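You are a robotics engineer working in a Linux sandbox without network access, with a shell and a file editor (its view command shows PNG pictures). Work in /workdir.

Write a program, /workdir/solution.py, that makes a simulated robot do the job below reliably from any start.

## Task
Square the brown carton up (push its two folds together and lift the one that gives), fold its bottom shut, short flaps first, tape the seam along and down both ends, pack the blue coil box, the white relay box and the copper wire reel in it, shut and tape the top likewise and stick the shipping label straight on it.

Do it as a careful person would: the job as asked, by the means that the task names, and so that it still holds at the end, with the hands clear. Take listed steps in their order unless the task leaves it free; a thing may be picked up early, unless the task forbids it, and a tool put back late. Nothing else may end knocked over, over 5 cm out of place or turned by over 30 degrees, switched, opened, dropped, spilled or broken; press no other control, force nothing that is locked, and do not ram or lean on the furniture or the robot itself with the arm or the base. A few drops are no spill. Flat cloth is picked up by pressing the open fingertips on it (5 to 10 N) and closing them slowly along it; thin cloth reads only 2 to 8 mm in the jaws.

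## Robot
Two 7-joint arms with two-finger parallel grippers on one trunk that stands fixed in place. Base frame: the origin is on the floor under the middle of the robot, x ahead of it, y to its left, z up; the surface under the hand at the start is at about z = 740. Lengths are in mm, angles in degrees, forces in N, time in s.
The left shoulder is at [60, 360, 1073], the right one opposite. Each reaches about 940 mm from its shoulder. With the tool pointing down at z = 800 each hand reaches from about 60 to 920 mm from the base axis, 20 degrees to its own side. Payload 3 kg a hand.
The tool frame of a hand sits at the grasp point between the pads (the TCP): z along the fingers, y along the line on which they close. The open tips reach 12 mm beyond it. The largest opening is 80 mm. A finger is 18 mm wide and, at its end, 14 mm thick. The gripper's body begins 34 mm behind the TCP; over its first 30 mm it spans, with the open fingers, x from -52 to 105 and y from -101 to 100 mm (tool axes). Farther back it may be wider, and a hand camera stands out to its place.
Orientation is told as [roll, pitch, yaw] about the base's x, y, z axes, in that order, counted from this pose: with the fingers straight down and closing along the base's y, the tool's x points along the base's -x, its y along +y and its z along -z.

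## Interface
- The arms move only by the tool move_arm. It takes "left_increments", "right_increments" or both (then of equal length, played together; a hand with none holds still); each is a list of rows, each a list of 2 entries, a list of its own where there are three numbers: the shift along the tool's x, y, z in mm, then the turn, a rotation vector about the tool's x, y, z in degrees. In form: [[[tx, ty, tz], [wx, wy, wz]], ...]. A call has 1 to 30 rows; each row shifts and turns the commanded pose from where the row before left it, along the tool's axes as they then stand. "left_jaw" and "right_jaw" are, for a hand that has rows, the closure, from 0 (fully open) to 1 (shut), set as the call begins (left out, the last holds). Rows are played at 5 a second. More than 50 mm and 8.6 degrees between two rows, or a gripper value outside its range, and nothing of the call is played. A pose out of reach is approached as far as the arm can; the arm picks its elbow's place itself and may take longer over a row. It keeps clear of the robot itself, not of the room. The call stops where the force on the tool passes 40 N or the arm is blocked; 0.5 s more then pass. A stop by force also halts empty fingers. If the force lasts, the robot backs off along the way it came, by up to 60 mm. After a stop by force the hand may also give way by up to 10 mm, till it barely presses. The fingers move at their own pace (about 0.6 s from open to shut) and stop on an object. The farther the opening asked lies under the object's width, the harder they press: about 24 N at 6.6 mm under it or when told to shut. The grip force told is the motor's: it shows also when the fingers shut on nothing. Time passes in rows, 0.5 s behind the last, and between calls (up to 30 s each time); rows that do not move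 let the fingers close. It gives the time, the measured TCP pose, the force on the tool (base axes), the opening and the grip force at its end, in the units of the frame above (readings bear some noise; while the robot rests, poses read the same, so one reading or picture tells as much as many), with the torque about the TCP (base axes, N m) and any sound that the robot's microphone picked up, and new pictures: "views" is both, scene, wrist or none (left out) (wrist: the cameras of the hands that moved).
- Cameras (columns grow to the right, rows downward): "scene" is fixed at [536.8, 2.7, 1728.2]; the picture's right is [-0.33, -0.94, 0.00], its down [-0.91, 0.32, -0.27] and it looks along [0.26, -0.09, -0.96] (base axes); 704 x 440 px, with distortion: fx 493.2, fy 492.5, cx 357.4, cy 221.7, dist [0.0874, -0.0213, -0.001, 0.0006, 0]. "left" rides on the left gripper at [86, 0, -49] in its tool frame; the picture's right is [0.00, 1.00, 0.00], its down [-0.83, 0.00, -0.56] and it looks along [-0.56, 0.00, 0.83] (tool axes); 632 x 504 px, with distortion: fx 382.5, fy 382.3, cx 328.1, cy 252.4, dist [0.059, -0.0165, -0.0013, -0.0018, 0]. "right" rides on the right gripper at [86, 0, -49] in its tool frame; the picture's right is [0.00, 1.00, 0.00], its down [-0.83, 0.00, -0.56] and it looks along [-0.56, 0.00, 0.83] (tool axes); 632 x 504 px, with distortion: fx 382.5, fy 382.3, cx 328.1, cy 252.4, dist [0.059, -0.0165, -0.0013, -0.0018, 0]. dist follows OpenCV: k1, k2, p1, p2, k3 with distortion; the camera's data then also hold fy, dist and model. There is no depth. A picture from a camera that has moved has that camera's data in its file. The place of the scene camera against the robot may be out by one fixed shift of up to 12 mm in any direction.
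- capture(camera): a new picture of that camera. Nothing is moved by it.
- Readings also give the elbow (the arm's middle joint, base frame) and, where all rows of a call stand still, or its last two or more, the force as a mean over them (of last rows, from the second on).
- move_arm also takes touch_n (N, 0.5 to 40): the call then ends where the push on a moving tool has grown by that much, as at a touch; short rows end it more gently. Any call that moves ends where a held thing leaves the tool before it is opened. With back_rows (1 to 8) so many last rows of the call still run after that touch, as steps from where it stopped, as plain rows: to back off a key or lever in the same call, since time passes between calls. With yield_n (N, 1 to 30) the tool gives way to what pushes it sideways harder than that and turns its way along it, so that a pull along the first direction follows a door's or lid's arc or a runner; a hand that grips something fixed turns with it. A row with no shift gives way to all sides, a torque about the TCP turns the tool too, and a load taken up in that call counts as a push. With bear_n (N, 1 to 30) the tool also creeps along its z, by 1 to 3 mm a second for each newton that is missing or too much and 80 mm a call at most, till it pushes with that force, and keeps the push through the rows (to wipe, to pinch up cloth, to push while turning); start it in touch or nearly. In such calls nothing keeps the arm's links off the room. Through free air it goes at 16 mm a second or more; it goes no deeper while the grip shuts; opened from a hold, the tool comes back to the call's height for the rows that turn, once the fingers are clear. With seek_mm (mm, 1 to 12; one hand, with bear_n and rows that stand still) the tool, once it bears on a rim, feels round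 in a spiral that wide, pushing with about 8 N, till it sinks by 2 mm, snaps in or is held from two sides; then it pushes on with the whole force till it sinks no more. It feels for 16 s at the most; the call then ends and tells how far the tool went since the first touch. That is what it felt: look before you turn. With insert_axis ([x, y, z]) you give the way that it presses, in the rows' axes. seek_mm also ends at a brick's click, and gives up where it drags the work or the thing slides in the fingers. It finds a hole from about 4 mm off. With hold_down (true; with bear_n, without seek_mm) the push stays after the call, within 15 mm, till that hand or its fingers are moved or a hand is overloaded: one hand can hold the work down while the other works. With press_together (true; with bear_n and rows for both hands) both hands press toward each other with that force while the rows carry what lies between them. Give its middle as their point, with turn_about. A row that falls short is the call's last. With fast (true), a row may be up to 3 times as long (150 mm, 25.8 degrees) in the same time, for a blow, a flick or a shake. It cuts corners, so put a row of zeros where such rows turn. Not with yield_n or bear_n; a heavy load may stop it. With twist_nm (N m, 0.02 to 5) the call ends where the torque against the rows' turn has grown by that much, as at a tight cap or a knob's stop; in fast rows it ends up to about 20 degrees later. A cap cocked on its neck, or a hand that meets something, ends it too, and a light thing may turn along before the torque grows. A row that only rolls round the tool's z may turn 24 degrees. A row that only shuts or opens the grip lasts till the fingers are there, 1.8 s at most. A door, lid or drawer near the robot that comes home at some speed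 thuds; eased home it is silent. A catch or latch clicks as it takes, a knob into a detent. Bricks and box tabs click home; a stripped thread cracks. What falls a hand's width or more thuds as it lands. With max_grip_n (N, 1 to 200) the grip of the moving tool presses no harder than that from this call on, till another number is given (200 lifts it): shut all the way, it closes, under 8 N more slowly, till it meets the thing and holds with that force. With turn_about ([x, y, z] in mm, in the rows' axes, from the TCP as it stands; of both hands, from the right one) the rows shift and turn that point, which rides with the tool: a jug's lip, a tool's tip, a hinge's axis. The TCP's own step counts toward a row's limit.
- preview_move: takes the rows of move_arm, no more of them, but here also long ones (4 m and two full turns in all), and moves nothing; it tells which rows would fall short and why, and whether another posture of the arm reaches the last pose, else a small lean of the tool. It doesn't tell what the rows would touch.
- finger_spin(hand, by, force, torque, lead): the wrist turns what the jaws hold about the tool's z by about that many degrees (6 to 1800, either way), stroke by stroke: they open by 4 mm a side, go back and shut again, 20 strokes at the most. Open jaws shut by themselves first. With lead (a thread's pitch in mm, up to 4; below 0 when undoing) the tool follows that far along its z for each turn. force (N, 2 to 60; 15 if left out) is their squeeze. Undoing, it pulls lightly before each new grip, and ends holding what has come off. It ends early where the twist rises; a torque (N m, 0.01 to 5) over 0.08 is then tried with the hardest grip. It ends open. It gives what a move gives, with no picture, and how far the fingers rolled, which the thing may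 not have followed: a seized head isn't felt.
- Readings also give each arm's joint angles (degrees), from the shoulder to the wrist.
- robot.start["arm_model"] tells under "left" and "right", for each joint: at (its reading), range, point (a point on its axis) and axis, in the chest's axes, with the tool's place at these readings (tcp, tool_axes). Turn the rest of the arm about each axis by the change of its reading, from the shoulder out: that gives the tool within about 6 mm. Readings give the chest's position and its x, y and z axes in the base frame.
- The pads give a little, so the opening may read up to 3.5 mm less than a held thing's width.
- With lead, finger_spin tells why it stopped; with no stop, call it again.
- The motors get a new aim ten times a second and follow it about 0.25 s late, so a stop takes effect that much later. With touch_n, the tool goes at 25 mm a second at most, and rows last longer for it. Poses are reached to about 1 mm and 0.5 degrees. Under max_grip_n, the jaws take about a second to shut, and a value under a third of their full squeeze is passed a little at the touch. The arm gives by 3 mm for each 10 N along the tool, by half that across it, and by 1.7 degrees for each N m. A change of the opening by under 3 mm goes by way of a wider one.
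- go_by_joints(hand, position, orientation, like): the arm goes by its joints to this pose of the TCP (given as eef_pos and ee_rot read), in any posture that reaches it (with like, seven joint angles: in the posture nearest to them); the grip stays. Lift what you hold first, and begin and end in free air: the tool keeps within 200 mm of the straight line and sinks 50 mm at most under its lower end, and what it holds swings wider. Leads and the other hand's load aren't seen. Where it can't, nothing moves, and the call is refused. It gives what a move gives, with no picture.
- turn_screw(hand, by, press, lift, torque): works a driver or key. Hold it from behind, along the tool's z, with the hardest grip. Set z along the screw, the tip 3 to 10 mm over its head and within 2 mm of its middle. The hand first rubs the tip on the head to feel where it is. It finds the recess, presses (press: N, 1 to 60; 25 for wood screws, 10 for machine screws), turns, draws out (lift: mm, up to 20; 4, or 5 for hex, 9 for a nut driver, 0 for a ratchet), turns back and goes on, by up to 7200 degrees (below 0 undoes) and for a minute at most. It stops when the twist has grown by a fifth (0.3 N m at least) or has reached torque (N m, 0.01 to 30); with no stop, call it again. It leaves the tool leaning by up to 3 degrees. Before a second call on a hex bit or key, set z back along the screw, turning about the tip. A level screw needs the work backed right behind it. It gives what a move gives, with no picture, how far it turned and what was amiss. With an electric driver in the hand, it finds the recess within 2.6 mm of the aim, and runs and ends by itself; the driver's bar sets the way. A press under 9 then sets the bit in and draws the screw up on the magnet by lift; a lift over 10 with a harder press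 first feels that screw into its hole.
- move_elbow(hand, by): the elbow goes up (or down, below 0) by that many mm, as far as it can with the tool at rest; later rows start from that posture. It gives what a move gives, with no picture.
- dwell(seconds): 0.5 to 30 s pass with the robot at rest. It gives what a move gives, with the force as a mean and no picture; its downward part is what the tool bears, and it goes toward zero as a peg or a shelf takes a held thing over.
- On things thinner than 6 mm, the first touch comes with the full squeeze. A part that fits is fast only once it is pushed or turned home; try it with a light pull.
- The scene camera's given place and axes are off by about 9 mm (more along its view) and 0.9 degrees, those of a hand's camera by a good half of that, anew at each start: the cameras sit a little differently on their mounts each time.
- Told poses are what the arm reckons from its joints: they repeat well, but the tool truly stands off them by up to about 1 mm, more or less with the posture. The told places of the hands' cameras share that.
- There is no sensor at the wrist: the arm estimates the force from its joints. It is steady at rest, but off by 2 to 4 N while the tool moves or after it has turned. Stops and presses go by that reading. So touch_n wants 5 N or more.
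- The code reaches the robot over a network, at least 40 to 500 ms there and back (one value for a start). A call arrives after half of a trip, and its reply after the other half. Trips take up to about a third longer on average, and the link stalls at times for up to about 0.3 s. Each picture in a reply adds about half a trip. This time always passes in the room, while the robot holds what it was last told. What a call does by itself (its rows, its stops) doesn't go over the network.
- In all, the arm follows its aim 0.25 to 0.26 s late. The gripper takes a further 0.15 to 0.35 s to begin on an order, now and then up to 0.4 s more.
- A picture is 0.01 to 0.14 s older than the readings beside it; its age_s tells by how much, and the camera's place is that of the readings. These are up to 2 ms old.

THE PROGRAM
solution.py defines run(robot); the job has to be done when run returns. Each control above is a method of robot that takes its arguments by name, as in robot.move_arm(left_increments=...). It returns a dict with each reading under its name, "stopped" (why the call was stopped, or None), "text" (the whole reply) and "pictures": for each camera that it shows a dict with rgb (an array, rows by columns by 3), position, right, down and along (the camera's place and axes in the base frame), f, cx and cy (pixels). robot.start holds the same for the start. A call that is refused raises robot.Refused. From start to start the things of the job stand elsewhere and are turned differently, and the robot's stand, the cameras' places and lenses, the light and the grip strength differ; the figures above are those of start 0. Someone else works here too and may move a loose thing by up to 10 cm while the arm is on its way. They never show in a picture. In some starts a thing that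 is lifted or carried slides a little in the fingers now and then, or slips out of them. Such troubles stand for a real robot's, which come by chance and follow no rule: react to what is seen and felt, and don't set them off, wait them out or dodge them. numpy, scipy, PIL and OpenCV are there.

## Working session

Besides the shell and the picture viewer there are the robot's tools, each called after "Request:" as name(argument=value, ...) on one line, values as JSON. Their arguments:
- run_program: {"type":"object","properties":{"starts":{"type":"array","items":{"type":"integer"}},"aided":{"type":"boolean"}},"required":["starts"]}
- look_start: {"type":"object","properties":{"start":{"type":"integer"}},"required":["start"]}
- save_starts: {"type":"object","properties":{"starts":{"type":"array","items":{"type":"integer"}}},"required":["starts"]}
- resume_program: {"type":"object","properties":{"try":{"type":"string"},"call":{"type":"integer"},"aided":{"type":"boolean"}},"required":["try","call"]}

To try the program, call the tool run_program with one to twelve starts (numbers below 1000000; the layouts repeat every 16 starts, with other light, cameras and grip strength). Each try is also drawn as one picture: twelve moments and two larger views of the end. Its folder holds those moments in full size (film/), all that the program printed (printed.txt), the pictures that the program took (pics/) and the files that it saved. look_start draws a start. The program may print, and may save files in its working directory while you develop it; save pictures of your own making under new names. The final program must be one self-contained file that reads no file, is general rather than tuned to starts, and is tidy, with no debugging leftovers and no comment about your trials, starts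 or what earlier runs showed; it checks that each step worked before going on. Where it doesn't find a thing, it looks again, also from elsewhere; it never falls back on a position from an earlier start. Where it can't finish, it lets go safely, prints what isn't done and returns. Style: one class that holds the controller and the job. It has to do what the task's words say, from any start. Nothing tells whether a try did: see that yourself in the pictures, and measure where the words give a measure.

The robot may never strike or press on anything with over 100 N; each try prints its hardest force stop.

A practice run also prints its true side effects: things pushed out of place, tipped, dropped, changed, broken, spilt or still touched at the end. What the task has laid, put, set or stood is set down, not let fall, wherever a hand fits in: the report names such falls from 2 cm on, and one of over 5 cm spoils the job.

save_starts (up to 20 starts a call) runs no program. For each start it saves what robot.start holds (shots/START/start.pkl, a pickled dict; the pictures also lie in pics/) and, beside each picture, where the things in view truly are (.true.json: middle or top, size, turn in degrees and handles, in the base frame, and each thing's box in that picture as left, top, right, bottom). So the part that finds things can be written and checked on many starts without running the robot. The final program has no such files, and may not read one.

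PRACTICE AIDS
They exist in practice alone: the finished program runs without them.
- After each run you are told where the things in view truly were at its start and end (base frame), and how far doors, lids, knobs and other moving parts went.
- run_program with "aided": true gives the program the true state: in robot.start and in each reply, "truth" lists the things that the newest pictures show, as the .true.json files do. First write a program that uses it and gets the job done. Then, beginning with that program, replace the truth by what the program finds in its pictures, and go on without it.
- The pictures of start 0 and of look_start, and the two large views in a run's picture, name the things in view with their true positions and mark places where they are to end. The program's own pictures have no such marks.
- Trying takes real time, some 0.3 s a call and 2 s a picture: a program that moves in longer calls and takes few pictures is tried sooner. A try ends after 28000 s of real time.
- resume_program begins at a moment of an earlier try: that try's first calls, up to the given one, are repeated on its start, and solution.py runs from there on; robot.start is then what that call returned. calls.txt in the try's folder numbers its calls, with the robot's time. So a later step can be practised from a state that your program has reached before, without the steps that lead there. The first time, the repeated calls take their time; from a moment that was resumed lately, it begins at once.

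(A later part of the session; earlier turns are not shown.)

Request:
run_program(starts=[56,57,58,59,61,62,63,64,65,66,67,68], aided=true)

```text
start 56: the program ran to its end; ended at 621 s after 234 calls; force stops 0; side effects: none; picture: runs/082_start56/film.png
truly, at the start (base frame, mm): brown carton middle [708.0, -200.0, 742.0], turned -84.0 degrees; blue coil box middle [688.0, -14.0, 758.0], turned 74.0 degrees; brown carton inside top [664.0, -204.0, 818.0], turned -84.0 degrees; white relay box middle [717.0, 99.0, 757.0], turned 113.0 degrees; copper wire reel middle [805.0, 26.0, 760.0], turned 61.0 degrees; shipping label middle [845.0, 146.0, 815.0], turned -83.0 degrees; brown carton front bottom flap middle [620.0, -209.0, 742.0], turned to 0.0 degrees (shut 90.0, open 0.0); brown carton left bottom flap middle [620.0, -173.0, 748.0], turned to 0.0 degrees (shut 90.0, open 0.0); brown carton back bottom flap middle [635.0, -358.0, 751.0], turned to 0.0 degrees (shut 90.0, open 0.0); brown carton right bottom flap middle [643.0, -392.0, 744.0], turned to -0.0 degrees (shut 90.0, open 0.0); label feeder middle [877.0, 150.0, 777.0], turned -83.0 degrees; masking tape middle [790.0, 355.0, 752.0], turned -90.0 degrees; brown carton left wall middle [705.0, -165.0, 748.0], turned to 2.0 degrees (shut 90.0, open 0.0); brown carton back wall middle [724.0, -349.0, 751.0], turned to 178.0 degrees (shut 90.0, open 0.0); brown carton left top flap middle [789.0, -156.0, 748.0], turned to 0.0 degrees (shut 90.0, open 0.0); brown carton front top flap middle [797.0, -190.0, 742.0], turned to 0.0 degrees (shut 90.0, open 0.0)
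truly, at the end (base frame, mm): brown carton middle [622.0, -440.0, 792.0], turned 156.0 degrees; blue coil box middle [754.0, -136.0, 758.0], turned -115.0 degrees; brown carton inside top [654.0, -370.0, 748.0], turned 156.0 degrees; white relay box middle [741.0, 245.0, 757.0], turned 116.0 degrees; copper wire reel middle [660.0, 270.0, 760.0], turned 61.0 degrees; shipping label middle [845.0, 146.0, 815.0], turned -83.0 degrees; brown carton back top flap middle [692.0, -272.0, 869.0], turned to -48.2 degrees (shut 90.0, open 0.0); brown carton right top flap middle [520.0, -311.0, 860.0], turned to -56.4 degrees (shut 90.0, open 0.0); brown carton front top flap middle [609.0, -468.0, 865.0], turned to -55.1 degrees (shut 90.0, open 0.0); brown carton right wall middle [549.0, -322.0, 792.0], turned to 87.5 degrees (shut 90.0, open 0.0); brown carton left top flap middle [782.0, -427.0, 860.0], turned to -56.4 degrees (shut 90.0, open 0.0); brown carton back wall middle [680.0, -297.0, 793.0], turned to 92.5 degrees (shut 90.0, open 0.0); brown carton left wall middle [753.0, -415.0, 792.0], turned to 87.5 degrees (shut 90.0, open 0.0); brown carton right bottom flap middle [585.0, -337.0, 746.0], turned to 89.7 degrees (shut 90.0, open 0.0); brown carton back bottom flap middle [664.0, -332.0, 742.0], turned to 90.0 degrees (shut 90.0, open 0.0); brown carton front bottom flap middle [638.0, -405.0, 742.0], turned to 90.0 degrees (shut 90.0, open 0.0)
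truly, parts that move: brown carton front bottom flap turns from 90 (shut) to 0 (open) degrees: 0 at the start, -105.6 to 90.3 on the way, 90 at the end; brown carton left bottom flap turns from 90 (shut) to 0 (open) degrees: 0 at the start, 0 to 123.6 on the way, 89.7 at the end; brown carton back bottom flap turns from 90 (shut) to 0 (open) degrees: 0 at the start, -105.3 to 90.3 on the way, 90 at the end; brown carton right bottom flap turns from 90 (shut) to 0 (open) degrees: -0 at the start, -0 to 118.7 on the way, 89.7 at the end; brown carton left wall turns from 90 (shut) to 0 (open) degrees: 2 at the start, 2 to 134.9 on the way, 87.5 at the end; brown carton back wall turns from 90 (shut) to 0 (open) degrees: 178 at the start, 45.1 to 178 on the way, 92.5 at the end; brown carton left top flap turns from 90 (shut) to 0 (open) degrees: 0 at the start, -110 to 1.4 on the way, -56.4 at the end; brown carton front top flap turns from 90 (shut) to 0 (open) degrees: 0 at the start, -109 to 2 on the way, -55.1 at the end

start 57: the program ran to its end; ended at 781 s after 268 calls; force stops 0; side effects: none; picture: runs/082_start57/film.png
truly, at the start (base frame, mm): brown carton middle [694.0, -136.0, 742.0], turned -81.0 degrees; blue coil box middle [724.0, 60.0, 758.0], turned -120.0 degrees; brown carton inside top [650.0, -143.0, 818.0], turned -81.0 degrees; white relay box middle [668.0, 259.0, 757.0], turned 141.0 degrees; copper wire reel middle [762.0, 212.0, 760.0], turned -32.0 degrees; shipping label middle [864.0, 142.0, 815.0], turned -114.0 degrees; brown carton front bottom flap middle [606.0, -150.0, 742.0], turned to 0.0 degrees (shut 90.0, open 0.0); brown carton left bottom flap middle [604.0, -115.0, 748.0], turned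 to 0.0 degrees (shut 90.0, open 0.0); brown carton back bottom flap middle [629.0, -298.0, 751.0], turned to 0.0 degrees (shut 90.0, open 0.0); brown carton left wall middle [688.0, -101.0, 748.0], turned to 2.0 degrees (shut 90.0, open 0.0); brown carton back wall middle [717.0, -284.0, 751.0], turned to 178.0 degrees (shut 90.0, open 0.0); brown carton left top flap middle [772.0, -88.0, 748.0], turned to 0.0 degrees (shut 90.0, open 0.0); brown carton front top flap middle [781.0, -122.0, 742.0], turned to 0.0 degrees (shut 90.0, open 0.0); brown carton back top flap middle [805.0, -270.0, 751.0], turned to 0.0 degrees (shut 90.0, open 0.0)
truly, at the end (base frame, mm): brown carton middle [638.0, -194.0, 792.0], turned 147.0 degrees; shipping label middle [698.0, -96.0, 845.0], turned -122.0 degrees
truly, parts that move: brown carton front bottom flap turns from 90 (shut) to 0 (open) degrees: 0 at the start, -109.2 to 90.9 on the way, 90 at the end; brown carton left bottom flap turns from 90 (shut) to 0 (open) degrees: 0 at the start, 0 to 123.6 on the way, 89.7 at the end; brown carton back bottom flap turns from 90 (shut) to 0 (open) degrees: 0 at the start, -105.6 to 90.3 on the way, 90 at the end; brown carton left wall turns from 90 (shut) to 0 (open) degrees: 2 at the start, 2 to 135 on the way, 87.5 at the end; brown carton back wall turns from 90 (shut) to 0 (open) degrees: 178 at the start, 45 to 178 on the way, 92.5 at the end; brown carton left top flap turns from 90 (shut) to 0 (open) degrees: 0 at the start, -111.3 to 121.7 on the way, 90 at the end; brown carton front top flap turns from 90 (shut) to 0 (open) degrees: 0 at the start, -109.6 to 90.6 on the way, 90.2 at the end; brown carton back top flap turns from 90 (shut) to 0 (open) degrees: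 0 at the start, -105.7 to 90.3 on the way, 90.3 at the end

start 58: the program ran to its end; ended at 825 s after 280 calls; force stops 0; side effects: none; picture: runs/082_start58/film.png
truly, at the start (base frame, mm): brown carton middle [712.0, -24.0, 742.0], turned -81.0 degrees; blue coil box middle [664.0, 168.0, 758.0], turned -26.0 degrees; brown carton inside top [668.0, -31.0, 818.0], turned -81.0 degrees; white relay box middle [626.0, 300.0, 757.0], turned -56.0 degrees; copper wire reel middle [708.0, 259.0, 760.0], turned -98.0 degrees; shipping label middle [869.0, 104.0, 815.0], turned -75.0 degrees; brown carton back bottom flap middle [647.0, -185.0, 751.0], turned to 0.0 degrees (shut 90.0, open 0.0); brown carton front bottom flap middle [624.0, -37.0, 742.0], turned to 0.0 degrees (shut 90.0, open 0.0); brown carton left bottom flap middle [623.0, -2.0, 748.0], turned to 0.0 degrees (shut 90.0, open 0.0); brown carton back wall middle [735.0, -172.0, 751.0], turned to 178.0 degrees (shut 90.0, open 0.0); brown carton left wall middle [707.0, 11.0, 748.0], turned to 2.0 degrees (shut 90.0, open 0.0); brown carton back top flap middle [823.0, -158.0, 751.0], turned to 0.0 degrees (shut 90.0, open 0.0); red tape gun middle [764.0, -393.0, 769.0], turned 33.0 degrees; brown carton front top flap middle [800.0, -10.0, 742.0], turned to 0.0 degrees (shut 90.0, open 0.0); masking tape middle [790.0, 405.0, 752.0], turned -90.0 degrees; brown carton left top flap middle [791.0, 24.0, 748.0], turned to 0.0 degrees (shut 90.0, open 0.0)
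truly, at the end (base frame, mm): brown carton middle [637.0, -192.0, 792.0], turned 150.0 degrees; shipping label middle [696.0, -91.0, 845.0], turned -119.0 degrees
truly, parts that move: brown carton back bottom flap turns from 90 (shut) to 0 (open) degrees: 0 at the start, -105.3 to 90.3 on the way, 90 at the end; brown carton front bottom flap turns from 90 (shut) to 0 (open) degrees: 0 at the start, -107.3 to 90.3 on the way, 90 at the end; brown carton left bottom flap turns from 90 (shut) to 0 (open) degrees: 0 at the start, 0 to 122.9 on the way, 89.7 at the end; brown carton back wall turns from 90 (shut) to 0 (open) degrees: 178 at the start, 45.1 to 178 on the way, 90.2 at the end; brown carton left wall turns from 90 (shut) to 0 (open) degrees: 2 at the start, 2 to 134.9 on the way, 89.8 at the end; brown carton back top flap turns from 90 (shut) to 0 (open) degrees: 0 at the start, -105.5 to 90.3 on the way, 90.3 at the end; brown carton front top flap turns from 90 (shut) to 0 (open) degrees: 0 at the start, -109.5 to 91 on the way, 90.2 at the end; brown carton left top flap turns from 90 (shut) to 0 (open) degrees: 0 at the start, -110.6 to 119.8 on the way, 90 at the end

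start 59: the program ran to its end; ended at 900 s after 324 calls; force stops 0; side effects: none; picture: runs/082_start59/film.png
truly, at the start (base frame, mm): brown carton middle [669.0, -51.0, 742.0], turned -77.0 degrees; blue coil box middle [650.0, 156.0, 758.0], turned 42.0 degrees; brown carton inside top [626.0, -61.0, 818.0], turned -77.0 degrees; white relay box middle [591.0, 306.0, 757.0], turned -117.0 degrees; copper wire reel middle [674.0, 356.0, 760.0], turned 20.0 degrees; shipping label middle [852.0, 178.0, 815.0], turned -92.0 degrees; brown carton back bottom flap middle [617.0, -217.0, 751.0], turned to 0.0 degrees (shut 90.0, open 0.0); brown carton back wall middle [704.0, -196.0, 751.0], turned to 178.0 degrees (shut 90.0, open 0.0); brown carton back top flap middle [790.0, -176.0, 751.0], turned to 0.0 degrees (shut 90.0, open 0.0); brown carton front bottom flap middle [583.0, -71.0, 742.0], turned to 0.0 degrees (shut 90.0, open 0.0); brown carton left bottom flap middle [578.0, -36.0, 748.0], turned to 0.0 degrees (shut 90.0, open 0.0); brown carton left wall middle [661.0, -16.0, 748.0], turned to 2.0 degrees (shut 90.0, open 0.0); brown carton front top flap middle [755.0, -30.0, 742.0], turned to 0.0 degrees (shut 90.0, open 0.0); brown carton left top flap middle [743.0, 3.0, 748.0], turned to 0.0 degrees (shut 90.0, open 0.0); red tape gun middle [796.0, -449.0, 769.0], turned 12.0 degrees
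truly, at the end (base frame, mm): brown carton middle [640.0, -193.0, 792.0], turned 149.0 degrees; shipping label middle [698.0, -93.0, 845.0], turned -121.0 degrees
truly, parts that move: brown carton back bottom flap turns from 90 (shut) to 0 (open) degrees: 0 at the start, -103.8 to 90.4 on the way, 90 at the end; brown carton back wall turns from 90 (shut) to 0 (open) degrees: 178 at the start, 45 to 178 on the way, 92.5 at the end; brown carton back top flap turns from 90 (shut) to 0 (open) degrees: 0 at the start, -105 to 90.3 on the way, 90.2 at the end; brown carton front bottom flap turns from 90 (shut) to 0 (open) degrees: 0 at the start, -108 to 90.9 on the way, 90 at the end; brown carton left bottom flap turns from 90 (shut) to 0 (open) degrees: 0 at the start, 0 to 121.8 on the way, 89.7 at the end; brown carton left wall turns from 90 (shut) to 0 (open) degrees: 2 at the start, 2 to 135 on the way, 87.5 at the end; brown carton front top flap turns from 90 (shut) to 0 (open) degrees: 0 at the start, -110.8 to 90.6 on the way, 90.2 at the end; brown carton left top flap turns from 90 (shut) to 0 (open) degrees: 0 at the start, -113.2 to 123.1 on the way, 89.9 at the end

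start 61: the program ran to its end; ended at 969 s after 338 calls; force stops 0; side effects: none; picture: runs/082_start61/film.png
truly, at the start (base frame, mm): brown carton middle [699.0, -214.0, 742.0], turned -77.0 degrees; blue coil box middle [918.0, -172.0, 758.0], turned 26.0 degrees; brown carton inside top [656.0, -225.0, 818.0], turned -77.0 degrees; white relay box middle [679.0, 150.0, 757.0], turned 85.0 degrees; copper wire reel middle [780.0, -46.0, 760.0], turned -55.0 degrees; shipping label middle [778.0, 100.0, 815.0], turned -72.0 degrees; brown carton front bottom flap middle [613.0, -235.0, 742.0], turned to 0.0 degrees (shut 90.0, open 0.0); brown carton left bottom flap middle [608.0, -200.0, 748.0], turned to 0.0 degrees (shut 90.0, open 0.0); brown carton back bottom flap middle [647.0, -381.0, 751.0], turned to 0.0 degrees (shut 90.0, open 0.0); brown carton right bottom flap middle [659.0, -414.0, 744.0], turned to -0.0 degrees (shut 90.0, open 0.0); label feeder middle [809.0, 110.0, 777.0], turned -72.0 degrees; brown carton left wall middle [691.0, -180.0, 748.0], turned to 2.0 degrees (shut 90.0, open 0.0); brown carton back wall middle [734.0, -360.0, 751.0], turned to 178.0 degrees (shut 90.0, open 0.0); masking tape middle [840.0, 305.0, 752.0], turned -90.0 degrees; brown carton left top flap middle [773.0, -160.0, 748.0], turned to 0.0 degrees (shut 90.0, open 0.0); brown carton front top flap middle [785.0, -194.0, 742.0], turned to 0.0 degrees (shut 90.0, open 0.0)
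truly, at the end (base frame, mm): brown carton middle [634.0, -203.0, 792.0], turned 149.0 degrees; shipping label middle [692.0, -103.0, 845.0], turned -121.0 degrees
truly, parts that move: brown carton front bottom flap turns from 90 (shut) to 0 (open) degrees: 0 at the start, -105.3 to 90.4 on the way, 90 at the end; brown carton left bottom flap turns from 90 (shut) to 0 (open) degrees: 0 at the start, -7.1 to 148.2 on the way, 89.7 at the end; brown carton back bottom flap turns from 90 (shut) to 0 (open) degrees: 0 at the start, -105.3 to 90.3 on the way, 90 at the end; brown carton right bottom flap turns from 90 (shut) to 0 (open) degrees: -0 at the start, -0 to 112.7 on the way, 89.7 at the end; brown carton left wall turns from 90 (shut) to 0 (open) degrees: 2 at the start, 2 to 134.9 on the way, 87.4 at the end; brown carton back wall turns from 90 (shut) to 0 (open) degrees: 178 at the start, 45.1 to 178 on the way, 92.6 at the end; brown carton left top flap turns from 90 (shut) to 0 (open) degrees: 0 at the start, -109.3 to 121 on the way, 89.9 at the end; brown carton front top flap turns from 90 (shut) to 0 (open) degrees: 0 at the start, -108.5 to 90.3 on the way, 90.2 at the end

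start 62: the program ran to its end; ended at 784 s after 287 calls; force stops 0; side effects: none; picture: runs/082_start62/film.png
truly, at the start (base frame, mm): brown carton middle [723.0, -142.0, 742.0], turned -83.0 degrees; blue coil box middle [715.0, 79.0, 758.0], turned -171.0 degrees; brown carton inside top [679.0, -148.0, 818.0], turned -83.0 degrees; white relay box middle [692.0, 269.0, 757.0], turned -22.0 degrees; copper wire reel middle [904.0, 272.0, 760.0], turned 87.0 degrees; shipping label middle [886.0, 103.0, 815.0], turned -99.0 degrees; brown carton back bottom flap middle [654.0, -302.0, 751.0], turned to 0.0 degrees (shut 90.0, open 0.0); brown carton front bottom flap middle [635.0, -154.0, 742.0], turned to 0.0 degrees (shut 90.0, open 0.0); brown carton left bottom flap middle [635.0, -118.0, 748.0], turned to 0.0 degrees (shut 90.0, open 0.0); brown carton back wall middle [742.0, -291.0, 751.0], turned to 178.0 degrees (shut 90.0, open 0.0); brown carton left wall middle [719.0, -107.0, 748.0], turned to 2.0 degrees (shut 90.0, open 0.0); brown carton back top flap middle [830.0, -280.0, 751.0], turned to 0.0 degrees (shut 90.0, open 0.0); brown carton front top flap middle [811.0, -131.0, 742.0], turned to 0.0 degrees (shut 90.0, open 0.0); brown carton left top flap middle [803.0, -97.0, 748.0], turned to 0.0 degrees (shut 90.0, open 0.0); masking tape middle [840.0, 405.0, 752.0], turned -90.0 degrees
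truly, at the end (base frame, mm): brown carton middle [641.0, -198.0, 792.0], turned 148.0 degrees; shipping label middle [701.0, -98.0, 845.0], turned -122.0 degrees
truly, parts that move: brown carton back bottom flap turns from 90 (shut) to 0 (open) degrees: 0 at the start, -104 to 90.3 on the way, 90 at the end; brown carton front bottom flap turns from 90 (shut) to 0 (open) degrees: 0 at the start, -107.1 to 90.9 on the way, 90 at the end; brown carton left bottom flap turns from 90 (shut) to 0 (open) degrees: 0 at the start, 0 to 118.8 on the way, 89.7 at the end; brown carton back wall turns from 90 (shut) to 0 (open) degrees: 178 at the start, 45 to 178 on the way, 92.5 at the end; brown carton left wall turns from 90 (shut) to 0 (open) degrees: 2 at the start, 2 to 135 on the way, 87.5 at the end; brown carton back top flap turns from 90 (shut) to 0 (open) degrees: 0 at the start, -105.5 to 90.3 on the way, 90.2 at the end; brown carton front top flap turns from 90 (shut) to 0 (open) degrees: 0 at the start, -107.6 to 90.3 on the way, 90.2 at the end; brown carton left top flap turns from 90 (shut) to 0 (open) degrees: 0 at the start, -108.9 to 119.6 on the way, 89.9 at the end

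start 63: the program ran to its end; ended at 847 s after 283 calls; force stops 0; side effects: none; picture: runs/082_start63/film.png
truly, at the start (base frame, mm): brown carton middle [678.0, -210.0, 742.0], turned -87.0 degrees; blue coil box middle [698.0, 84.0, 758.0], turned -157.0 degrees; brown carton inside top [634.0, -213.0, 818.0], turned -87.0 degrees; white relay box middle [665.0, -39.0, 757.0], turned 10.0 degrees; copper wire reel middle [669.0, 199.0, 760.0], turned 94.0 degrees; shipping label middle [827.0, 72.0, 815.0], turned -58.0 degrees; brown carton back bottom flap middle [598.0, -365.0, 751.0], turned to 0.0 degrees (shut 90.0, open 0.0); brown carton front bottom flap middle [589.0, -216.0, 742.0], turned to 0.0 degrees (shut 90.0, open 0.0); brown carton back wall middle [687.0, -360.0, 751.0], turned to 178.0 degrees (shut 90.0, open 0.0); brown carton left bottom flap middle [591.0, -180.0, 748.0], turned to 0.0 degrees (shut 90.0, open 0.0); brown carton left wall middle [676.0, -175.0, 748.0], turned to 2.0 degrees (shut 90.0, open 0.0); brown carton back top flap middle [776.0, -355.0, 751.0], turned to 0.0 degrees (shut 90.0, open 0.0); label feeder middle [855.0, 90.0, 777.0], turned -58.0 degrees; brown carton front top flap middle [767.0, -205.0, 742.0], turned to 0.0 degrees (shut 90.0, open 0.0); brown carton left top flap middle [761.0, -170.0, 748.0], turned to 0.0 degrees (shut 90.0, open 0.0); masking tape middle [790.0, 355.0, 752.0], turned -90.0 degrees
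truly, at the end (base frame, mm): brown carton middle [606.0, -256.0, 792.0], turned 150.0 degrees; shipping label middle [662.0, -154.0, 845.0], turned -120.0 degrees; brown carton front top flap middle [625.0, -223.0, 843.0], turned to 90.2 degrees (shut 90.0, open 0.0)
truly, parts that move: brown carton back bottom flap turns from 90 (shut) to 0 (open) degrees: 0 at the start, -106.5 to 90.3 on the way, 90 at the end; brown carton front bottom flap turns from 90 (shut) to 0 (open) degrees: 0 at the start, -106.6 to 90.3 on the way, 90 at the end; brown carton back wall turns from 90 (shut) to 0 (open) degrees: 178 at the start, 45 to 178 on the way, 92.5 at the end; brown carton left bottom flap turns from 90 (shut) to 0 (open) degrees: 0 at the start, 0 to 124.7 on the way, 89.7 at the end; brown carton left wall turns from 90 (shut) to 0 (open) degrees: 2 at the start, 2 to 135 on the way, 87.5 at the end; brown carton back top flap turns from 90 (shut) to 0 (open) degrees: 0 at the start, -106.9 to 90.3 on the way, 90.2 at the end; brown carton front top flap turns from 90 (shut) to 0 (open) degrees: 0 at the start, -107.9 to 90.3 on the way, 90.2 at the end; brown carton left top flap turns from 90 (shut) to 0 (open) degrees: 0 at the start, -111 to 120.9 on the way, 89.9 at the end

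start 64: the program ran to its end; ended at 794 s after 291 calls; force stops 1, the hardest at 40 N; side effects: none; picture: runs/082_start64/film.png
truly, at the start (base frame, mm): brown carton middle [740.0, -120.0, 742.0], turned -90.0 degrees; blue coil box middle [613.0, 32.0, 758.0], turned -2.0 degrees; brown carton inside top [695.0, -120.0, 818.0], turned -90.0 degrees; white relay box middle [879.0, 40.0, 757.0], turned -95.0 degrees; copper wire reel middle [665.0, 240.0, 760.0], turned -168.0 degrees; shipping label middle [843.0, 185.0, 815.0], turned -90.0 degrees; brown carton back bottom flap middle [651.0, -270.0, 751.0], turned to 0.0 degrees (shut 90.0, open 0.0); brown carton front bottom flap middle [651.0, -120.0, 742.0], turned to 0.0 degrees (shut 90.0, open 0.0); brown carton right bottom flap middle [655.0, -305.0, 744.0], turned to -0.0 degrees (shut 90.0, open 0.0); brown carton left bottom flap middle [655.0, -85.0, 748.0], turned to 0.0 degrees (shut 90.0, open 0.0); brown carton back wall middle [740.0, -270.0, 751.0], turned to 178.0 degrees (shut 90.0, open 0.0); brown carton left wall middle [740.0, -85.0, 748.0], turned to 2.0 degrees (shut 90.0, open 0.0); label feeder middle [876.0, 185.0, 777.0], turned -90.0 degrees; masking tape middle [790.0, 405.0, 752.0], turned -90.0 degrees; brown carton back top flap middle [829.0, -270.0, 751.0], turned to 0.0 degrees (shut 90.0, open 0.0); brown carton front top flap middle [829.0, -120.0, 742.0], turned to 0.0 degrees (shut 90.0, open 0.0)
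truly, at the end (base frame, mm): brown carton middle [640.0, -194.0, 792.0], turned 147.0 degrees; shipping label middle [701.0, -96.0, 845.0], turned -123.0 degrees
truly, parts that move: brown carton back bottom flap turns from 90 (shut) to 0 (open) degrees: 0 at the start, -103.1 to 90.3 on the way, 90 at the end; brown carton front bottom flap turns from 90 (shut) to 0 (open) degrees: 0 at the start, -109.2 to 90.8 on the way, 90 at the end; brown carton right bottom flap turns from 90 (shut) to 0 (open) degrees: -0 at the start, -0 to 123.5 on the way, 89.7 at the end; brown carton left bottom flap turns from 90 (shut) to 0 (open) degrees: 0 at the start, 0 to 121.2 on the way, 89.7 at the end; brown carton back wall turns from 90 (shut) to 0 (open) degrees: 178 at the start, 45 to 178 on the way, 92.6 at the end; brown carton left wall turns from 90 (shut) to 0 (open) degrees: 2 at the start, 2 to 135 on the way, 87.4 at the end; brown carton back top flap turns from 90 (shut) to 0 (open) degrees: 0 at the start, -107 to 90.3 on the way, 90.2 at the end; brown carton front top flap turns from 90 (shut) to 0 (open) degrees: 0 at the start, -108.8 to 90.6 on the way, 90.2 at the end

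start 65: the program ran to its end; ended at 1195 s after 374 calls; force stops 0; side effects: blue coil box was let fall 2 cm into its place; picture: runs/082_start65/film.png
truly, at the start (base frame, mm): brown carton middle [726.0, -207.0, 742.0], turned -89.0 degrees; blue coil box middle [679.0, -17.0, 758.0], turned 115.0 degrees; brown carton inside top [682.0, -207.0, 818.0], turned -89.0 degrees; white relay box middle [628.0, 133.0, 757.0], turned 42.0 degrees; copper wire reel middle [811.0, -6.0, 760.0], turned 145.0 degrees; shipping label middle [823.0, 175.0, 815.0], turned -109.0 degrees; brown carton back bottom flap middle [640.0, -358.0, 751.0], turned to 0.0 degrees (shut 90.0, open 0.0); brown carton right bottom flap middle [644.0, -393.0, 744.0], turned to -0.0 degrees (shut 90.0, open 0.0); brown carton back wall middle [729.0, -357.0, 751.0], turned to 178.0 degrees (shut 90.0, open 0.0); brown carton front bottom flap middle [637.0, -208.0, 742.0], turned to 0.0 degrees (shut 90.0, open 0.0); label feeder middle [855.0, 165.0, 777.0], turned -109.0 degrees; brown carton left bottom flap middle [641.0, -173.0, 748.0], turned to 0.0 degrees (shut 90.0, open 0.0); brown carton left wall middle [726.0, -172.0, 748.0], turned to 2.0 degrees (shut 90.0, open 0.0); masking tape middle [790.0, 355.0, 752.0], turned -90.0 degrees; brown carton back top flap middle [818.0, -355.0, 751.0], turned to 0.0 degrees (shut 90.0, open 0.0); red tape gun middle [767.0, -580.0, 769.0], turned -8.0 degrees
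truly, at the end (base frame, mm): brown carton middle [640.0, -193.0, 792.0], turned 148.0 degrees; shipping label middle [699.0, -93.0, 845.0], turned -121.0 degrees
truly, parts that move: brown carton back bottom flap turns from 90 (shut) to 0 (open) degrees: 0 at the start, -105.6 to 90.3 on the way, 90 at the end; brown carton right bottom flap turns from 90 (shut) to 0 (open) degrees: -0 at the start, -0 to 120.1 on the way, 89.7 at the end; brown carton back wall turns from 90 (shut) to 0 (open) degrees: 178 at the start, 45 to 178 on the way, 92.3 at the end; brown carton front bottom flap turns from 90 (shut) to 0 (open) degrees: 0 at the start, -108 to 90.5 on the way, 90 at the end; brown carton left bottom flap turns from 90 (shut) to 0 (open) degrees: 0 at the start, 0 to 124.5 on the way, 89.7 at the end; brown carton left wall turns from 90 (shut) to 0 (open) degrees: 2 at the start, 2 to 135 on the way, 87.7 at the end; brown carton back top flap turns from 90 (shut) to 0 (open) degrees: 0 at the start, -106.6 to 90.3 on the way, 90.2 at the end; brown carton right top flap turns from 90 (shut) to 0 (open) degrees: -0 at the start, -109.1 to 121.9 on the way, 89.9 at the end

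start 66: the program ran to its end; ended at 727 s after 271 calls; force stops 0; side effects: blue coil box was let fall 2 cm into its place; picture: runs/082_start66/film.png
truly, at the start (base frame, mm): brown carton middle [723.0, -187.0, 742.0], turned -88.0 degrees; blue coil box middle [677.0, 31.0, 758.0], turned 150.0 degrees; brown carton inside top [678.0, -189.0, 818.0], turned -88.0 degrees; white relay box middle [676.0, 163.0, 757.0], turned -44.0 degrees; copper wire reel middle [776.0, 140.0, 760.0], turned 91.0 degrees; shipping label middle [849.0, 32.0, 815.0], turned -101.0 degrees; brown carton back bottom flap middle [639.0, -340.0, 751.0], turned to 0.0 degrees (shut 90.0, open 0.0); brown carton back wall middle [728.0, -337.0, 751.0], turned to 178.0 degrees (shut 90.0, open 0.0); brown carton front bottom flap middle [634.0, -190.0, 742.0], turned to 0.0 degrees (shut 90.0, open 0.0); brown carton left bottom flap middle [637.0, -155.0, 748.0], turned to 0.0 degrees (shut 90.0, open 0.0); masking tape middle [790.0, 255.0, 752.0], turned -90.0 degrees; brown carton left wall middle [721.0, -152.0, 748.0], turned to 2.0 degrees (shut 90.0, open 0.0); brown carton back top flap middle [817.0, -334.0, 751.0], turned to 0.0 degrees (shut 90.0, open 0.0); label feeder middle [881.0, 25.0, 777.0], turned -101.0 degrees; brown carton front top flap middle [811.0, -184.0, 742.0], turned to 0.0 degrees (shut 90.0, open 0.0); brown carton left top flap middle [806.0, -149.0, 748.0], turned to 0.0 degrees (shut 90.0, open 0.0)
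truly, at the end (base frame, mm): brown carton middle [645.0, -194.0, 792.0], turned 148.0 degrees; shipping label middle [704.0, -95.0, 845.0], turned -122.0 degrees
truly, parts that move: brown carton back bottom flap turns from 90 (shut) to 0 (open) degrees: 0 at the start, -106.3 to 90.3 on the way, 90 at the end; brown carton back wall turns from 90 (shut) to 0 (open) degrees: 178 at the start, 45 to 178 on the way, 92.6 at the end; brown carton front bottom flap turns from 90 (shut) to 0 (open) degrees: 0 at the start, -107.5 to 90.9 on the way, 90 at the end; brown carton left bottom flap turns from 90 (shut) to 0 (open) degrees: 0 at the start, 0 to 122.9 on the way, 89.7 at the end; brown carton left wall turns from 90 (shut) to 0 (open) degrees: 2 at the start, 2 to 135 on the way, 87.4 at the end; brown carton back top flap turns from 90 (shut) to 0 (open) degrees: 0 at the start, -107.3 to 90.3 on the way, 90.3 at the end; brown carton front top flap turns from 90 (shut) to 0 (open) degrees: 0 at the start, -109.5 to 90.4 on the way, 90.2 at the end; brown carton left top flap turns from 90 (shut) to 0 (open) degrees: 0 at the start, -108.8 to 120.1 on the way, 90 at the end

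start 67: the program ran to its end; ended at 740 s after 249 calls; force stops 0; side effects: none; picture: runs/082_start67/film.png
truly, at the start (base frame, mm): brown carton middle [740.0, -220.0, 742.0], turned -90.0 degrees; blue coil box middle [718.0, -38.0, 758.0], turned -81.0 degrees; brown carton inside top [695.0, -220.0, 818.0], turned -90.0 degrees; white relay box middle [611.0, 3.0, 757.0], turned -130.0 degrees; copper wire reel middle [660.0, 231.0, 760.0], turned 88.0 degrees; shipping label middle [843.0, 85.0, 815.0], turned -90.0 degrees; brown carton front bottom flap middle [651.0, -220.0, 742.0], turned to 0.0 degrees (shut 90.0, open 0.0); brown carton back bottom flap middle [651.0, -370.0, 751.0], turned to 0.0 degrees (shut 90.0, open 0.0); brown carton left bottom flap middle [655.0, -185.0, 748.0], turned to 0.0 degrees (shut 90.0, open 0.0); brown carton right bottom flap middle [655.0, -405.0, 744.0], turned to -0.0 degrees (shut 90.0, open 0.0); brown carton back wall middle [740.0, -370.0, 751.0], turned to 178.0 degrees (shut 90.0, open 0.0); brown carton left wall middle [740.0, -185.0, 748.0], turned to 2.0 degrees (shut 90.0, open 0.0); brown carton left top flap middle [825.0, -185.0, 748.0], turned to 0.0 degrees (shut 90.0, open 0.0); brown carton front top flap middle [829.0, -220.0, 742.0], turned to 0.0 degrees (shut 90.0, open 0.0); brown carton back top flap middle [829.0, -370.0, 751.0], turned to 0.0 degrees (shut 90.0, open 0.0); masking tape middle [790.0, 305.0, 752.0], turned -90.0 degrees
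truly, at the end (base frame, mm): brown carton middle [639.0, -195.0, 792.0], turned 150.0 degrees; blue coil box middle [745.0, -136.0, 765.0], turned 60.0 degrees; brown carton inside top [677.0, -128.0, 748.0], turned 150.0 degrees; white relay box middle [690.0, -90.0, 760.0], turned 59.0 degrees; copper wire reel middle [712.0, 77.0, 760.0], turned 159.0 degrees; shipping label middle [843.0, 85.0, 815.0], turned -90.0 degrees; brown carton right top flap middle [550.0, -56.0, 860.0], turned to -56.1 degrees (shut 90.0, open 0.0); brown carton back top flap middle [727.0, -29.0, 861.0], turned to -62.7 degrees (shut 90.0, open 0.0); brown carton right wall middle [578.0, -70.0, 792.0], turned to 87.4 degrees (shut 90.0, open 0.0); brown carton back wall middle [710.0, -58.0, 792.0], turned to 92.6 degrees (shut 90.0, open 0.0); brown carton front top flap middle [622.0, -223.0, 862.0], turned to -60.8 degrees (shut 90.0, open 0.0); brown carton right bottom flap middle [612.0, -88.0, 745.0], turned to 89.7 degrees (shut 90.0, open 0.0); brown carton back bottom flap middle [691.0, -91.0, 742.0], turned to 90.0 degrees (shut 90.0, open 0.0); brown carton left top flap middle [799.0, -197.0, 861.0], turned to -54.5 degrees (shut 90.0, open 0.0); label feeder middle [876.0, 85.0, 777.0], turned -90.0 degrees; brown carton front bottom flap middle [658.0, -162.0, 742.0], turned to 90.0 degrees (shut 90.0, open 0.0)
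truly, parts that move: brown carton front bottom flap turns from 90 (shut) to 0 (open) degrees: 0 at the start, -105.7 to 90.3 on the way, 90 at the end; brown carton back bottom flap turns from 90 (shut) to 0 (open) degrees: 0 at the start, -106.4 to 90.3 on the way, 90 at the end; brown carton left bottom flap turns from 90 (shut) to 0 (open) degrees: 0 at the start, 0 to 123.9 on the way, 89.7 at the end; brown carton right bottom flap turns from 90 (shut) to 0 (open) degrees: -0 at the start, -0 to 118.2 on the way, 89.7 at the end; brown carton back wall turns from 90 (shut) to 0 (open) degrees: 178 at the start, 45.3 to 178 on the way, 92.6 at the end; brown carton left wall turns from 90 (shut) to 0 (open) degrees: 2 at the start, 2 to 134.7 on the way, 87.4 at the end; brown carton left top flap turns from 90 (shut) to 0 (open) degrees: 0 at the start, -107.4 to 1.4 on the way, -54.5 at the end; brown carton front top flap turns from 90 (shut) to 0 (open) degrees: 0 at the start, -109.8 to 2 on the way, -60.8 at the end

start 68: the program ran to its end; ended at 821 s after 283 calls; force stops 0; side effects: none; picture: runs/082_start68/film.png
truly, at the start (base frame, mm): brown carton middle [740.0, -270.0, 742.0], turned -90.0 degrees; blue coil box middle [662.0, 25.0, 758.0], turned 101.0 degrees; brown carton inside top [695.0, -270.0, 818.0], turned -90.0 degrees; white relay box middle [737.0, -101.0, 757.0], turned 116.0 degrees; copper wire reel middle [640.0, 178.0, 760.0], turned -68.0 degrees; shipping label middle [843.0, 35.0, 815.0], turned -90.0 degrees; brown carton front bottom flap middle [651.0, -270.0, 742.0], turned to 0.0 degrees (shut 90.0, open 0.0); brown carton left bottom flap middle [655.0, -235.0, 748.0], turned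 to 0.0 degrees (shut 90.0, open 0.0); brown carton back bottom flap middle [651.0, -420.0, 751.0], turned to 0.0 degrees (shut 90.0, open 0.0); brown carton right bottom flap middle [655.0, -455.0, 744.0], turned to -0.0 degrees (shut 90.0, open 0.0); brown carton left wall middle [740.0, -235.0, 748.0], turned to 2.0 degrees (shut 90.0, open 0.0); brown carton back wall middle [740.0, -420.0, 751.0], turned to 178.0 degrees (shut 90.0, open 0.0); masking tape middle [790.0, 255.0, 752.0], turned -90.0 degrees; brown carton left top flap middle [825.0, -235.0, 748.0], turned to 0.0 degrees (shut 90.0, open 0.0); brown carton front top flap middle [829.0, -270.0, 742.0], turned to 0.0 degrees (shut 90.0, open 0.0)
truly, at the end (base frame, mm): brown carton middle [634.0, -209.0, 792.0], turned 147.0 degrees; shipping label middle [695.0, -110.0, 845.0], turned -123.0 degrees
truly, parts that move: brown carton front bottom flap turns from 90 (shut) to 0 (open) degrees: 0 at the start, -106.3 to 90.3 on the way, 90 at the end; brown carton left bottom flap turns from 90 (shut) to 0 (open) degrees: 0 at the start, 0 to 123.7 on the way, 89.7 at the end; brown carton back bottom flap turns from 90 (shut) to 0 (open) degrees: 0 at the start, -107.2 to 90.3 on the way, 90 at the end; brown carton right bottom flap turns from 90 (shut) to 0 (open) degrees: -0 at the start, -0 to 119.6 on the way, 89.7 at the end; brown carton left wall turns from 90 (shut) to 0 (open) degrees: 2 at the start, 2 to 135 on the way, 87.4 at the end; brown carton back wall turns from 90 (shut) to 0 (open) degrees: 178 at the start, 45 to 178 on the way, 92.6 at the end; brown carton left top flap turns from 90 (shut) to 0 (open) degrees: 0 at the start, -111.8 to 122 on the way, 89.9 at the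 end; brown carton front top flap turns from 90 (shut) to 0 (open) degrees: 0 at the start, -108.4 to 90.6 on the way, 90.2 at the end
```

```bash
cd /workdir && ./ov 082 | sed 's/: 0@.*//' | cut -c1-220
```

```text
--- 082_start56
   39: STOP make_room>arrange>shift>set_down>rise stopped in row 3 (left hand): the held thing left the tool; the comman
   39: Trying to make room: stopped in row 3 (left hand): the held thing left the tool; the commanded pose is now the measured one
   45: Trying to make room: the white relay box has moved
   49: Trying to make room: the white relay box has moved
   213: FAILED pack the white relay box the carton isn't seen upright
   219: FAILED pack the white relay box the carton isn't seen upright
   225: FAILED pack the white relay box the carton isn't seen upright
   231: FAILED pack the white relay box the carton isn't seen upright
--- 082_start57
   8: Trying to make room: the blue coil box has moved
   268: The job is done.
--- 082_start58
   280: The job is done.
--- 082_start59
   11: STOP make_room>arrange>shift>set_down>rise stopped in row 3 (left hand): the held thing left the tool; the comman
   11: Trying to make room: stopped in row 3 (left hand): the held thing left the tool; the commanded pose is now the measured one
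   95: STOP seal>take_gun stopped in row 2 (right hand): the held thing left the tool; the comma
   95: FAILED shut and tape the bottom stopped in row 2 (right hand): the held thing left the tool; the commanded pose is now the measured one
   324: The job is done.
--- 082_start61
   100: FAILED shut and tape the bottom a short flap hasn't stayed folded
   183: FAILED turn it over the carton hasn't turned
   338: The job is done.
--- 082_start62
   192: STOP pack>rise stopped in row 5 (left hand): the held thing left the tool; the comman
   192: FAILED pack the copper wire reel stopped in row 5 (left hand): the held thing left the tool; the commanded pose is now the measured one
   287: The job is done.
--- 082_start63
   283: The job is done.
--- 082_start64
   291: The job is done.
--- 082_start65
   31: STOP make_room>arrange>shift>set_down>rise stopped in row 3 (left hand): the held thing left the tool; the comman
   31: Trying to make room: stopped in row 3 (left hand): the held thing left the tool; the commanded pose is now the measured one
   124: STOP seal>take_gun>rise stopped in row 6 (right hand): the held thing left the tool; the comma
   124: FAILED shut and tape the bottom stopped in row 6 (right hand): the held thing left the tool; the commanded pose is now the measured one
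   255: FAILED pack the blue coil box the blue coil box isn't where it was
   374: The job is done.
--- 082_start66
   271: The job is done.
--- 082_start67
   189: FAILED pack the white relay box the white relay box isn't where it was
   221: STOP pack stopped in row 13 (left hand): the held thing left the tool; the comma
   221: FAILED pack the copper wire reel stopped in row 13 (left hand): the held thing left the tool; the commanded pose is now the measured one
   232: FAILED pack the copper wire reel there is no room to arrange the goods
   239: FAILED pack the copper wire reel there is no room to arrange the goods
   246: FAILED pack the copper wire reel there is no room to arrange the goods
--- 082_start68
   283: The job is done.
```

```bash
cd /workdir && grep -n "== " runs/082_start56/log.txt; awk '/== 6 /,0' runs/082_start56/log.txt | cut -c1-250 | head -60
```

```text
1:== 0 find the things call 0 t 0.0 cpu 0
16:== 1 make room call 5 t 26.1 cpu 25
95:== 2 square the carton up call 61 t 170.2 cpu 42
128:== 3 stand it up call 90 t 249.1 cpu 43
140:== 4 shut and tape the bottom call 100 t 276.3 cpu 44
217:== 5 turn it over call 160 t 449.1 cpu 49
248:== 6 pack the blue coil box call 188 t 518.6 cpu 51
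283:== 7 pack the white relay box call 212 t 587.9 cpu 53
== 6 pack the blue coil box call 188 t 518.6 cpu 51
      carton upright srl [ 679 -137   -1   92    2    2   25    2] sc0.93 sh0.95 err [-0.8  0.1  0.5 -0.2] bbf=90 btf=1 fbf=90 ftf=0 ltf=1 lw=87 rbf=89 rtf=0
189 522.8 pack>open_out>align r[ 677 -211  901] e0.8 F[ 0 -1  1] w56.0  
190 525.1 pack>open_out>align>grip r[ 677 -211  901] e0.6 F[1 0 1] w3.1  
191 527.8 pack>open_out>align r[ 645 -185  902] e0.5 F[ 0 -1  0] w3.1  
192 529.7 pack>open_out>align>grip r[ 645 -185  902] e0.6 F[ 0 -1 -1] w40.2  
193 531.0 pack>open_out>align r[ 646 -185  994] e1.0 F[0 0 0] w40.2  
194 534.5 pack>open_out>align>view_carton l[ 607   80 1102] e0.7 F[0 0 1] w44.1 r[ 608 -321 1102] e0.5 F[2 1 0] w40.2  PIC
      carton upright srl [ 679 -119  -28   93    2    2    1    3] sc0.88 sh0.94 err [-0.2  1.1  0.5  0.3] bbf=90 btf=1 fbf=90 ftf=1 ltf=1 lw=87 rbf=89 rtf=0
      carton upright srl [ 679 -119  -28   93    2    2    1    3] sc0.94 sh0.94 err [-0.2  1.2  0.5  0.3] bbf=90 btf=1 fbf=90 ftf=1 ltf=1 lw=87 rbf=89 rtf=0
195 538.0 pack>open_out>splay l[706 -70 915] e1.2 F[1 2 2] w56.0 r[ 653 -169  915] e0.4 F[1 1 0] w56.0  
196 541.5 pack>open_out>splay l[739  -9 845] e5.0 F[1 7 6] w56.3 r[ 621 -230  844] e3.5 F[ 0 -1  6] w56.0  
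197 544.8 pack>open_out>splay l[746   4 991] e1.8 F[1 1 0] w56.0 r[ 613 -246  990] e0.9 F[2 2 0] w56.0  
198 547.0 pack>open_out>splay>view_carton l[ 607   80 1101] e0.8 F[0 1 1] w56.0 r[ 607 -322 1101] e1.0 F[2 1 0] w56.0  PIC
      carton upright srl [ 679 -120  -28   93    2  -54    1  -56] sc0.91 sh0.93 err [-0.8  0.4  0.5  0.2] bbf=90 btf=-54 fbf=90 ftf=-56 ltf=1 lw=87 rbf=89 rtf=0
      carton upright srl [ 679 -120  -28   93    2  -54    1  -56] sc0.94 sh0.93 err [-0.8  0.4  0.5  0.2] bbf=90 btf=-54 fbf=90 ftf=-56 ltf=1 lw=87 rbf=89 rtf=0
199 551.5 pack>open_out>splay l[597 -78 912] e1.0 F[ 1 -1  0] w56.0 r[ 757 -162  910] e1.1 F[2 1 0] w56.0  
200 555.0 pack>open_out>splay l[539 -48 839] e2.3 F[1 1 5] w56.0 r[ 819 -194  840] e3.2 F[3 1 4] w56.0  
201 558.3 pack>open_out>splay l[522 -38 987] e0.6 F[1 1 2] w56.0 r[ 822 -204  986] e0.7 F[ 2  1 -1] w56.0  
202 561.4 pack>open_out>splay>view_carton l[ 607   80 1101] e0.9 F[2 1 1] w56.0 r[ 608 -321 1101] e1.0 F[ 2  1 -1] w56.0  PIC
      carton upright srl [ 678 -120  -29   92  -57  -54  -56  -56] sc0.90 sh0.96 err [0.1 1.4 0.5 0.7] bbf=90 btf=-54 fbf=90 ftf=-56 ltf=-56 lw=87 rbf=89 rtf=-56
      carton upright srl [ 678 -120  -29   92  -57  -54  -56  -56] sc0.94 sh0.96 err [0.1 1.4 0.5 0.7] bbf=90 btf=-54 fbf=90 ftf=-56 ltf=-56 lw=87 rbf=89 rtf=-56
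203 565.1 pack>park r[ 371 -541 1030] e1.8 F[1 1 0] w56.0  PIC
204 569.1 pack>pick l[634 352 883] e1.4 F[ 0 -1  1] w73.8  PIC
      spot blue coil box 0 left [644.1 359.6  30.5] sc0.63 sh0.94 err [-0.9 -0.4  0.5] 
205 570.7 pack>pick l[655 364 818] e2.1 F[ 0 -1  0] w73.8  PIC
      spot blue coil box 0 left [644.1 359.1  30.4] sc0.57 sh0.96 err [-0.9 -0.9  0.4] 
206 573.5 pack>pick l[668 371 776] e2.6 F[ 0 -1  1] w73.8  
207 575.4 pack>pick>grip l[668 371 776] e2.6 F[ 0 -1  1] w50.4  
208 577.1 pack>rise l[668 371 941] e2.1 F[ 2 -1 -2] w50.4  
209 581.6 pack l[ 748 -109  828] e2.7 F[2 0 2] w50.4  
210 583.5 pack l[ 749 -108  798] e2.1 F[-1  0  1] w50.4 LIM7=111  
211 585.5 pack>grip l[ 748 -108  798] e2.1 F[-1  0  0] w74.5 LIM7=111  
212 587.9 pack l[725 -95 941] e1.6 F[ 0  0 -3] w74.5  PIC
      !search 0.98 [ 757.9 -114.2   60.7]
== 7 pack the white relay box call 212 t 587.9 cpu 53
213 592.9 pack>open_out>align>view_carton l[ 607   80 1102] e1.0 F[0 1 0] w74.5 r[ 607 -321 1101] e0.3 F[3 0 0] w56.0  PIC
      carton upright srl [ 628 -248  -24   93  -73   42   30  -42] sc0.37 sh0.14 err [-22.5 121.    0.5  -0.3] bbf=90 btf=-48 fbf=90 ftf=-55 ltf=-56 lw=87 rbf=89 rtf=-56
      carton upright srl [ 628 -328  -39   87  -31  -33    0  -33] sc0.52 sh0.17 err [-45.6  55.    0.5 -15.2] bbf=90 btf=-48 fbf=90 ftf=-55 ltf=-56 lw=87 rbf=89 rtf=-56
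      carton upright srl [ 589 -312  -23   96  -65   -5   45   -7] sc0.54 sh0.14 err [-56.3  55.3   0.5   0.6] bbf=90 btf=-48 fbf=90 ftf=-55 ltf=-56 lw=87 rbf=89 rtf=-56
      carton upright srl [ 602 -345  -24   92  -80  -40    6   11] sc0.54 sh0.32 err [-49.7  23.8   0.5   0.1] bbf=90 btf=-48 fbf=90 ftf=-55 ltf=-56 lw=87 rbf=89 rtf=-56
      carton upright srl [ 624 -337  -24   76  -68  -15   14   -1] sc0.52 sh0.34 err [-45.   42.6   0.5  -0.4] bbf=90 btf=-48 fbf=90 ftf=-55 ltf=-56 lw=87 rbf=89 rtf=-56
      carton upright srl [ 621 -318  -66   99  -40  -58   65  -18] sc0.51 sh0.10 err [-65.9  80.4   0.5 -42.2] bbf=90 btf=-48 fbf=90 ftf=-55 ltf=-56 lw=87 rbf=89 rtf=-56
      carton upright srl [ 609 -326  -23   90  -65   -9   64   -2] sc0.46 sh0.17 err [-42.7  43.3   0.5   0.8] bbf=90 btf=-48 fbf=90 ftf=-55 ltf=-56 lw=87 rbf=89 rtf=-56
      carton upright srl [ 677 -309  -48  102  -48   90    7  -40] sc0.45 sh0.12 err [  9.1  68.8   0.5 -24.3] bbf=90 btf=-48 fbf=90 ftf=-55 ltf=-56 lw=87 rbf=89 rtf=-56
FAILED pack the white relay box the carton isn't seen upright
217 598.5 let_go>rise l[ 607   80 1121] e0.7 F[0 4 0] w74.5  
218 599.4 let_go>rise r[ 608 -322 1121] e1.7 F[ 2  0 -1] w56.0  
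219 600.5 pack>open_out>align>view_carton l[ 607   80 1101] e0.9 F[0 2 1] w74.5 r[ 608 -322 1101] e0.7 F[ 1  1 -1] w56.0  PIC
      carton upright srl [ 630 -249  -24   91  -70   42   30  -37] sc0.37 sh0.14 err [-22.1 120.6   0.5  -0.2] bbf=90 btf=-48 fbf=90 ftf=-55 ltf=-56 lw=87 rbf=89 rtf=-56
      carton upright srl [ 607 -331  -24   92  -72  -15    6    2] sc0.52 sh0.29 err [-44.   37.7   0.5  -0. ] bbf=90 btf=-48 fbf=90 ftf=-55 ltf=-56 lw=87 rbf=89 rtf=-56
      carton upright srl [ 598 -287  -24   99  -44   13   30   -9] sc0.54 sh0.13 err [-43.9  78.5   0.5   0.4] bbf=90 btf=-48 fbf=90 ftf=-55 ltf=-56 lw=87 rbf=89 rtf=-56
      carton upright srl [ 602 -345  -24   92  -76  -39    6   11] sc0.54 sh0.32 err [-49.3  24.    0.5   0.1] bbf=90 btf=-48 fbf=90 ftf=-55 ltf=-56 lw=87 rbf=89 rtf=-56
      carton upright srl [ 607 -331  -24   92  -72  -15    6    3] sc0.52 sh0.29 err [-44.   37.8   0.5  -0.1] bbf=90 btf=-48 fbf=90 ftf=-55 ltf=-56 lw=87 rbf=89 rtf=-56
      carton upright srl [ 620 -318  -66   99  -40  -58   65  -18] sc0.51 sh0.09 err [-66.2  80.7   0.5 -42.4] bbf=90 btf=-48 fbf=90 ftf=-55 ltf=-56 lw=87 rbf=89 rtf=-56
      carton upright srl [ 609 -324  -23   91  -64   -8   64   -5] sc0.46 sh0.17 err [-42.7  44.8   0.5   0.8] bbf=90 btf=-48 fbf=90 ftf=-55 ltf=-56 lw=87 rbf=89 rtf=-56
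      carton upright srl [ 671 -312  -45  101  -49   79   31  -36] sc0.44 sh0.12 err [  5.7  64.2   0.5 -21.3] bbf=90 btf=-48 fbf=90 ftf=-55 ltf=-56 lw=87 rbf=89 rtf=-56
FAILED pack the white relay box the carton isn't seen upright
223 606.1 let_go>rise l[ 607   80 1121] e0.8 F[-1  3  0] w74.5  
224 607.2 let_go>rise r[ 608 -322 1121] e1.0 F[ 1  1 -2] w56.0  
```

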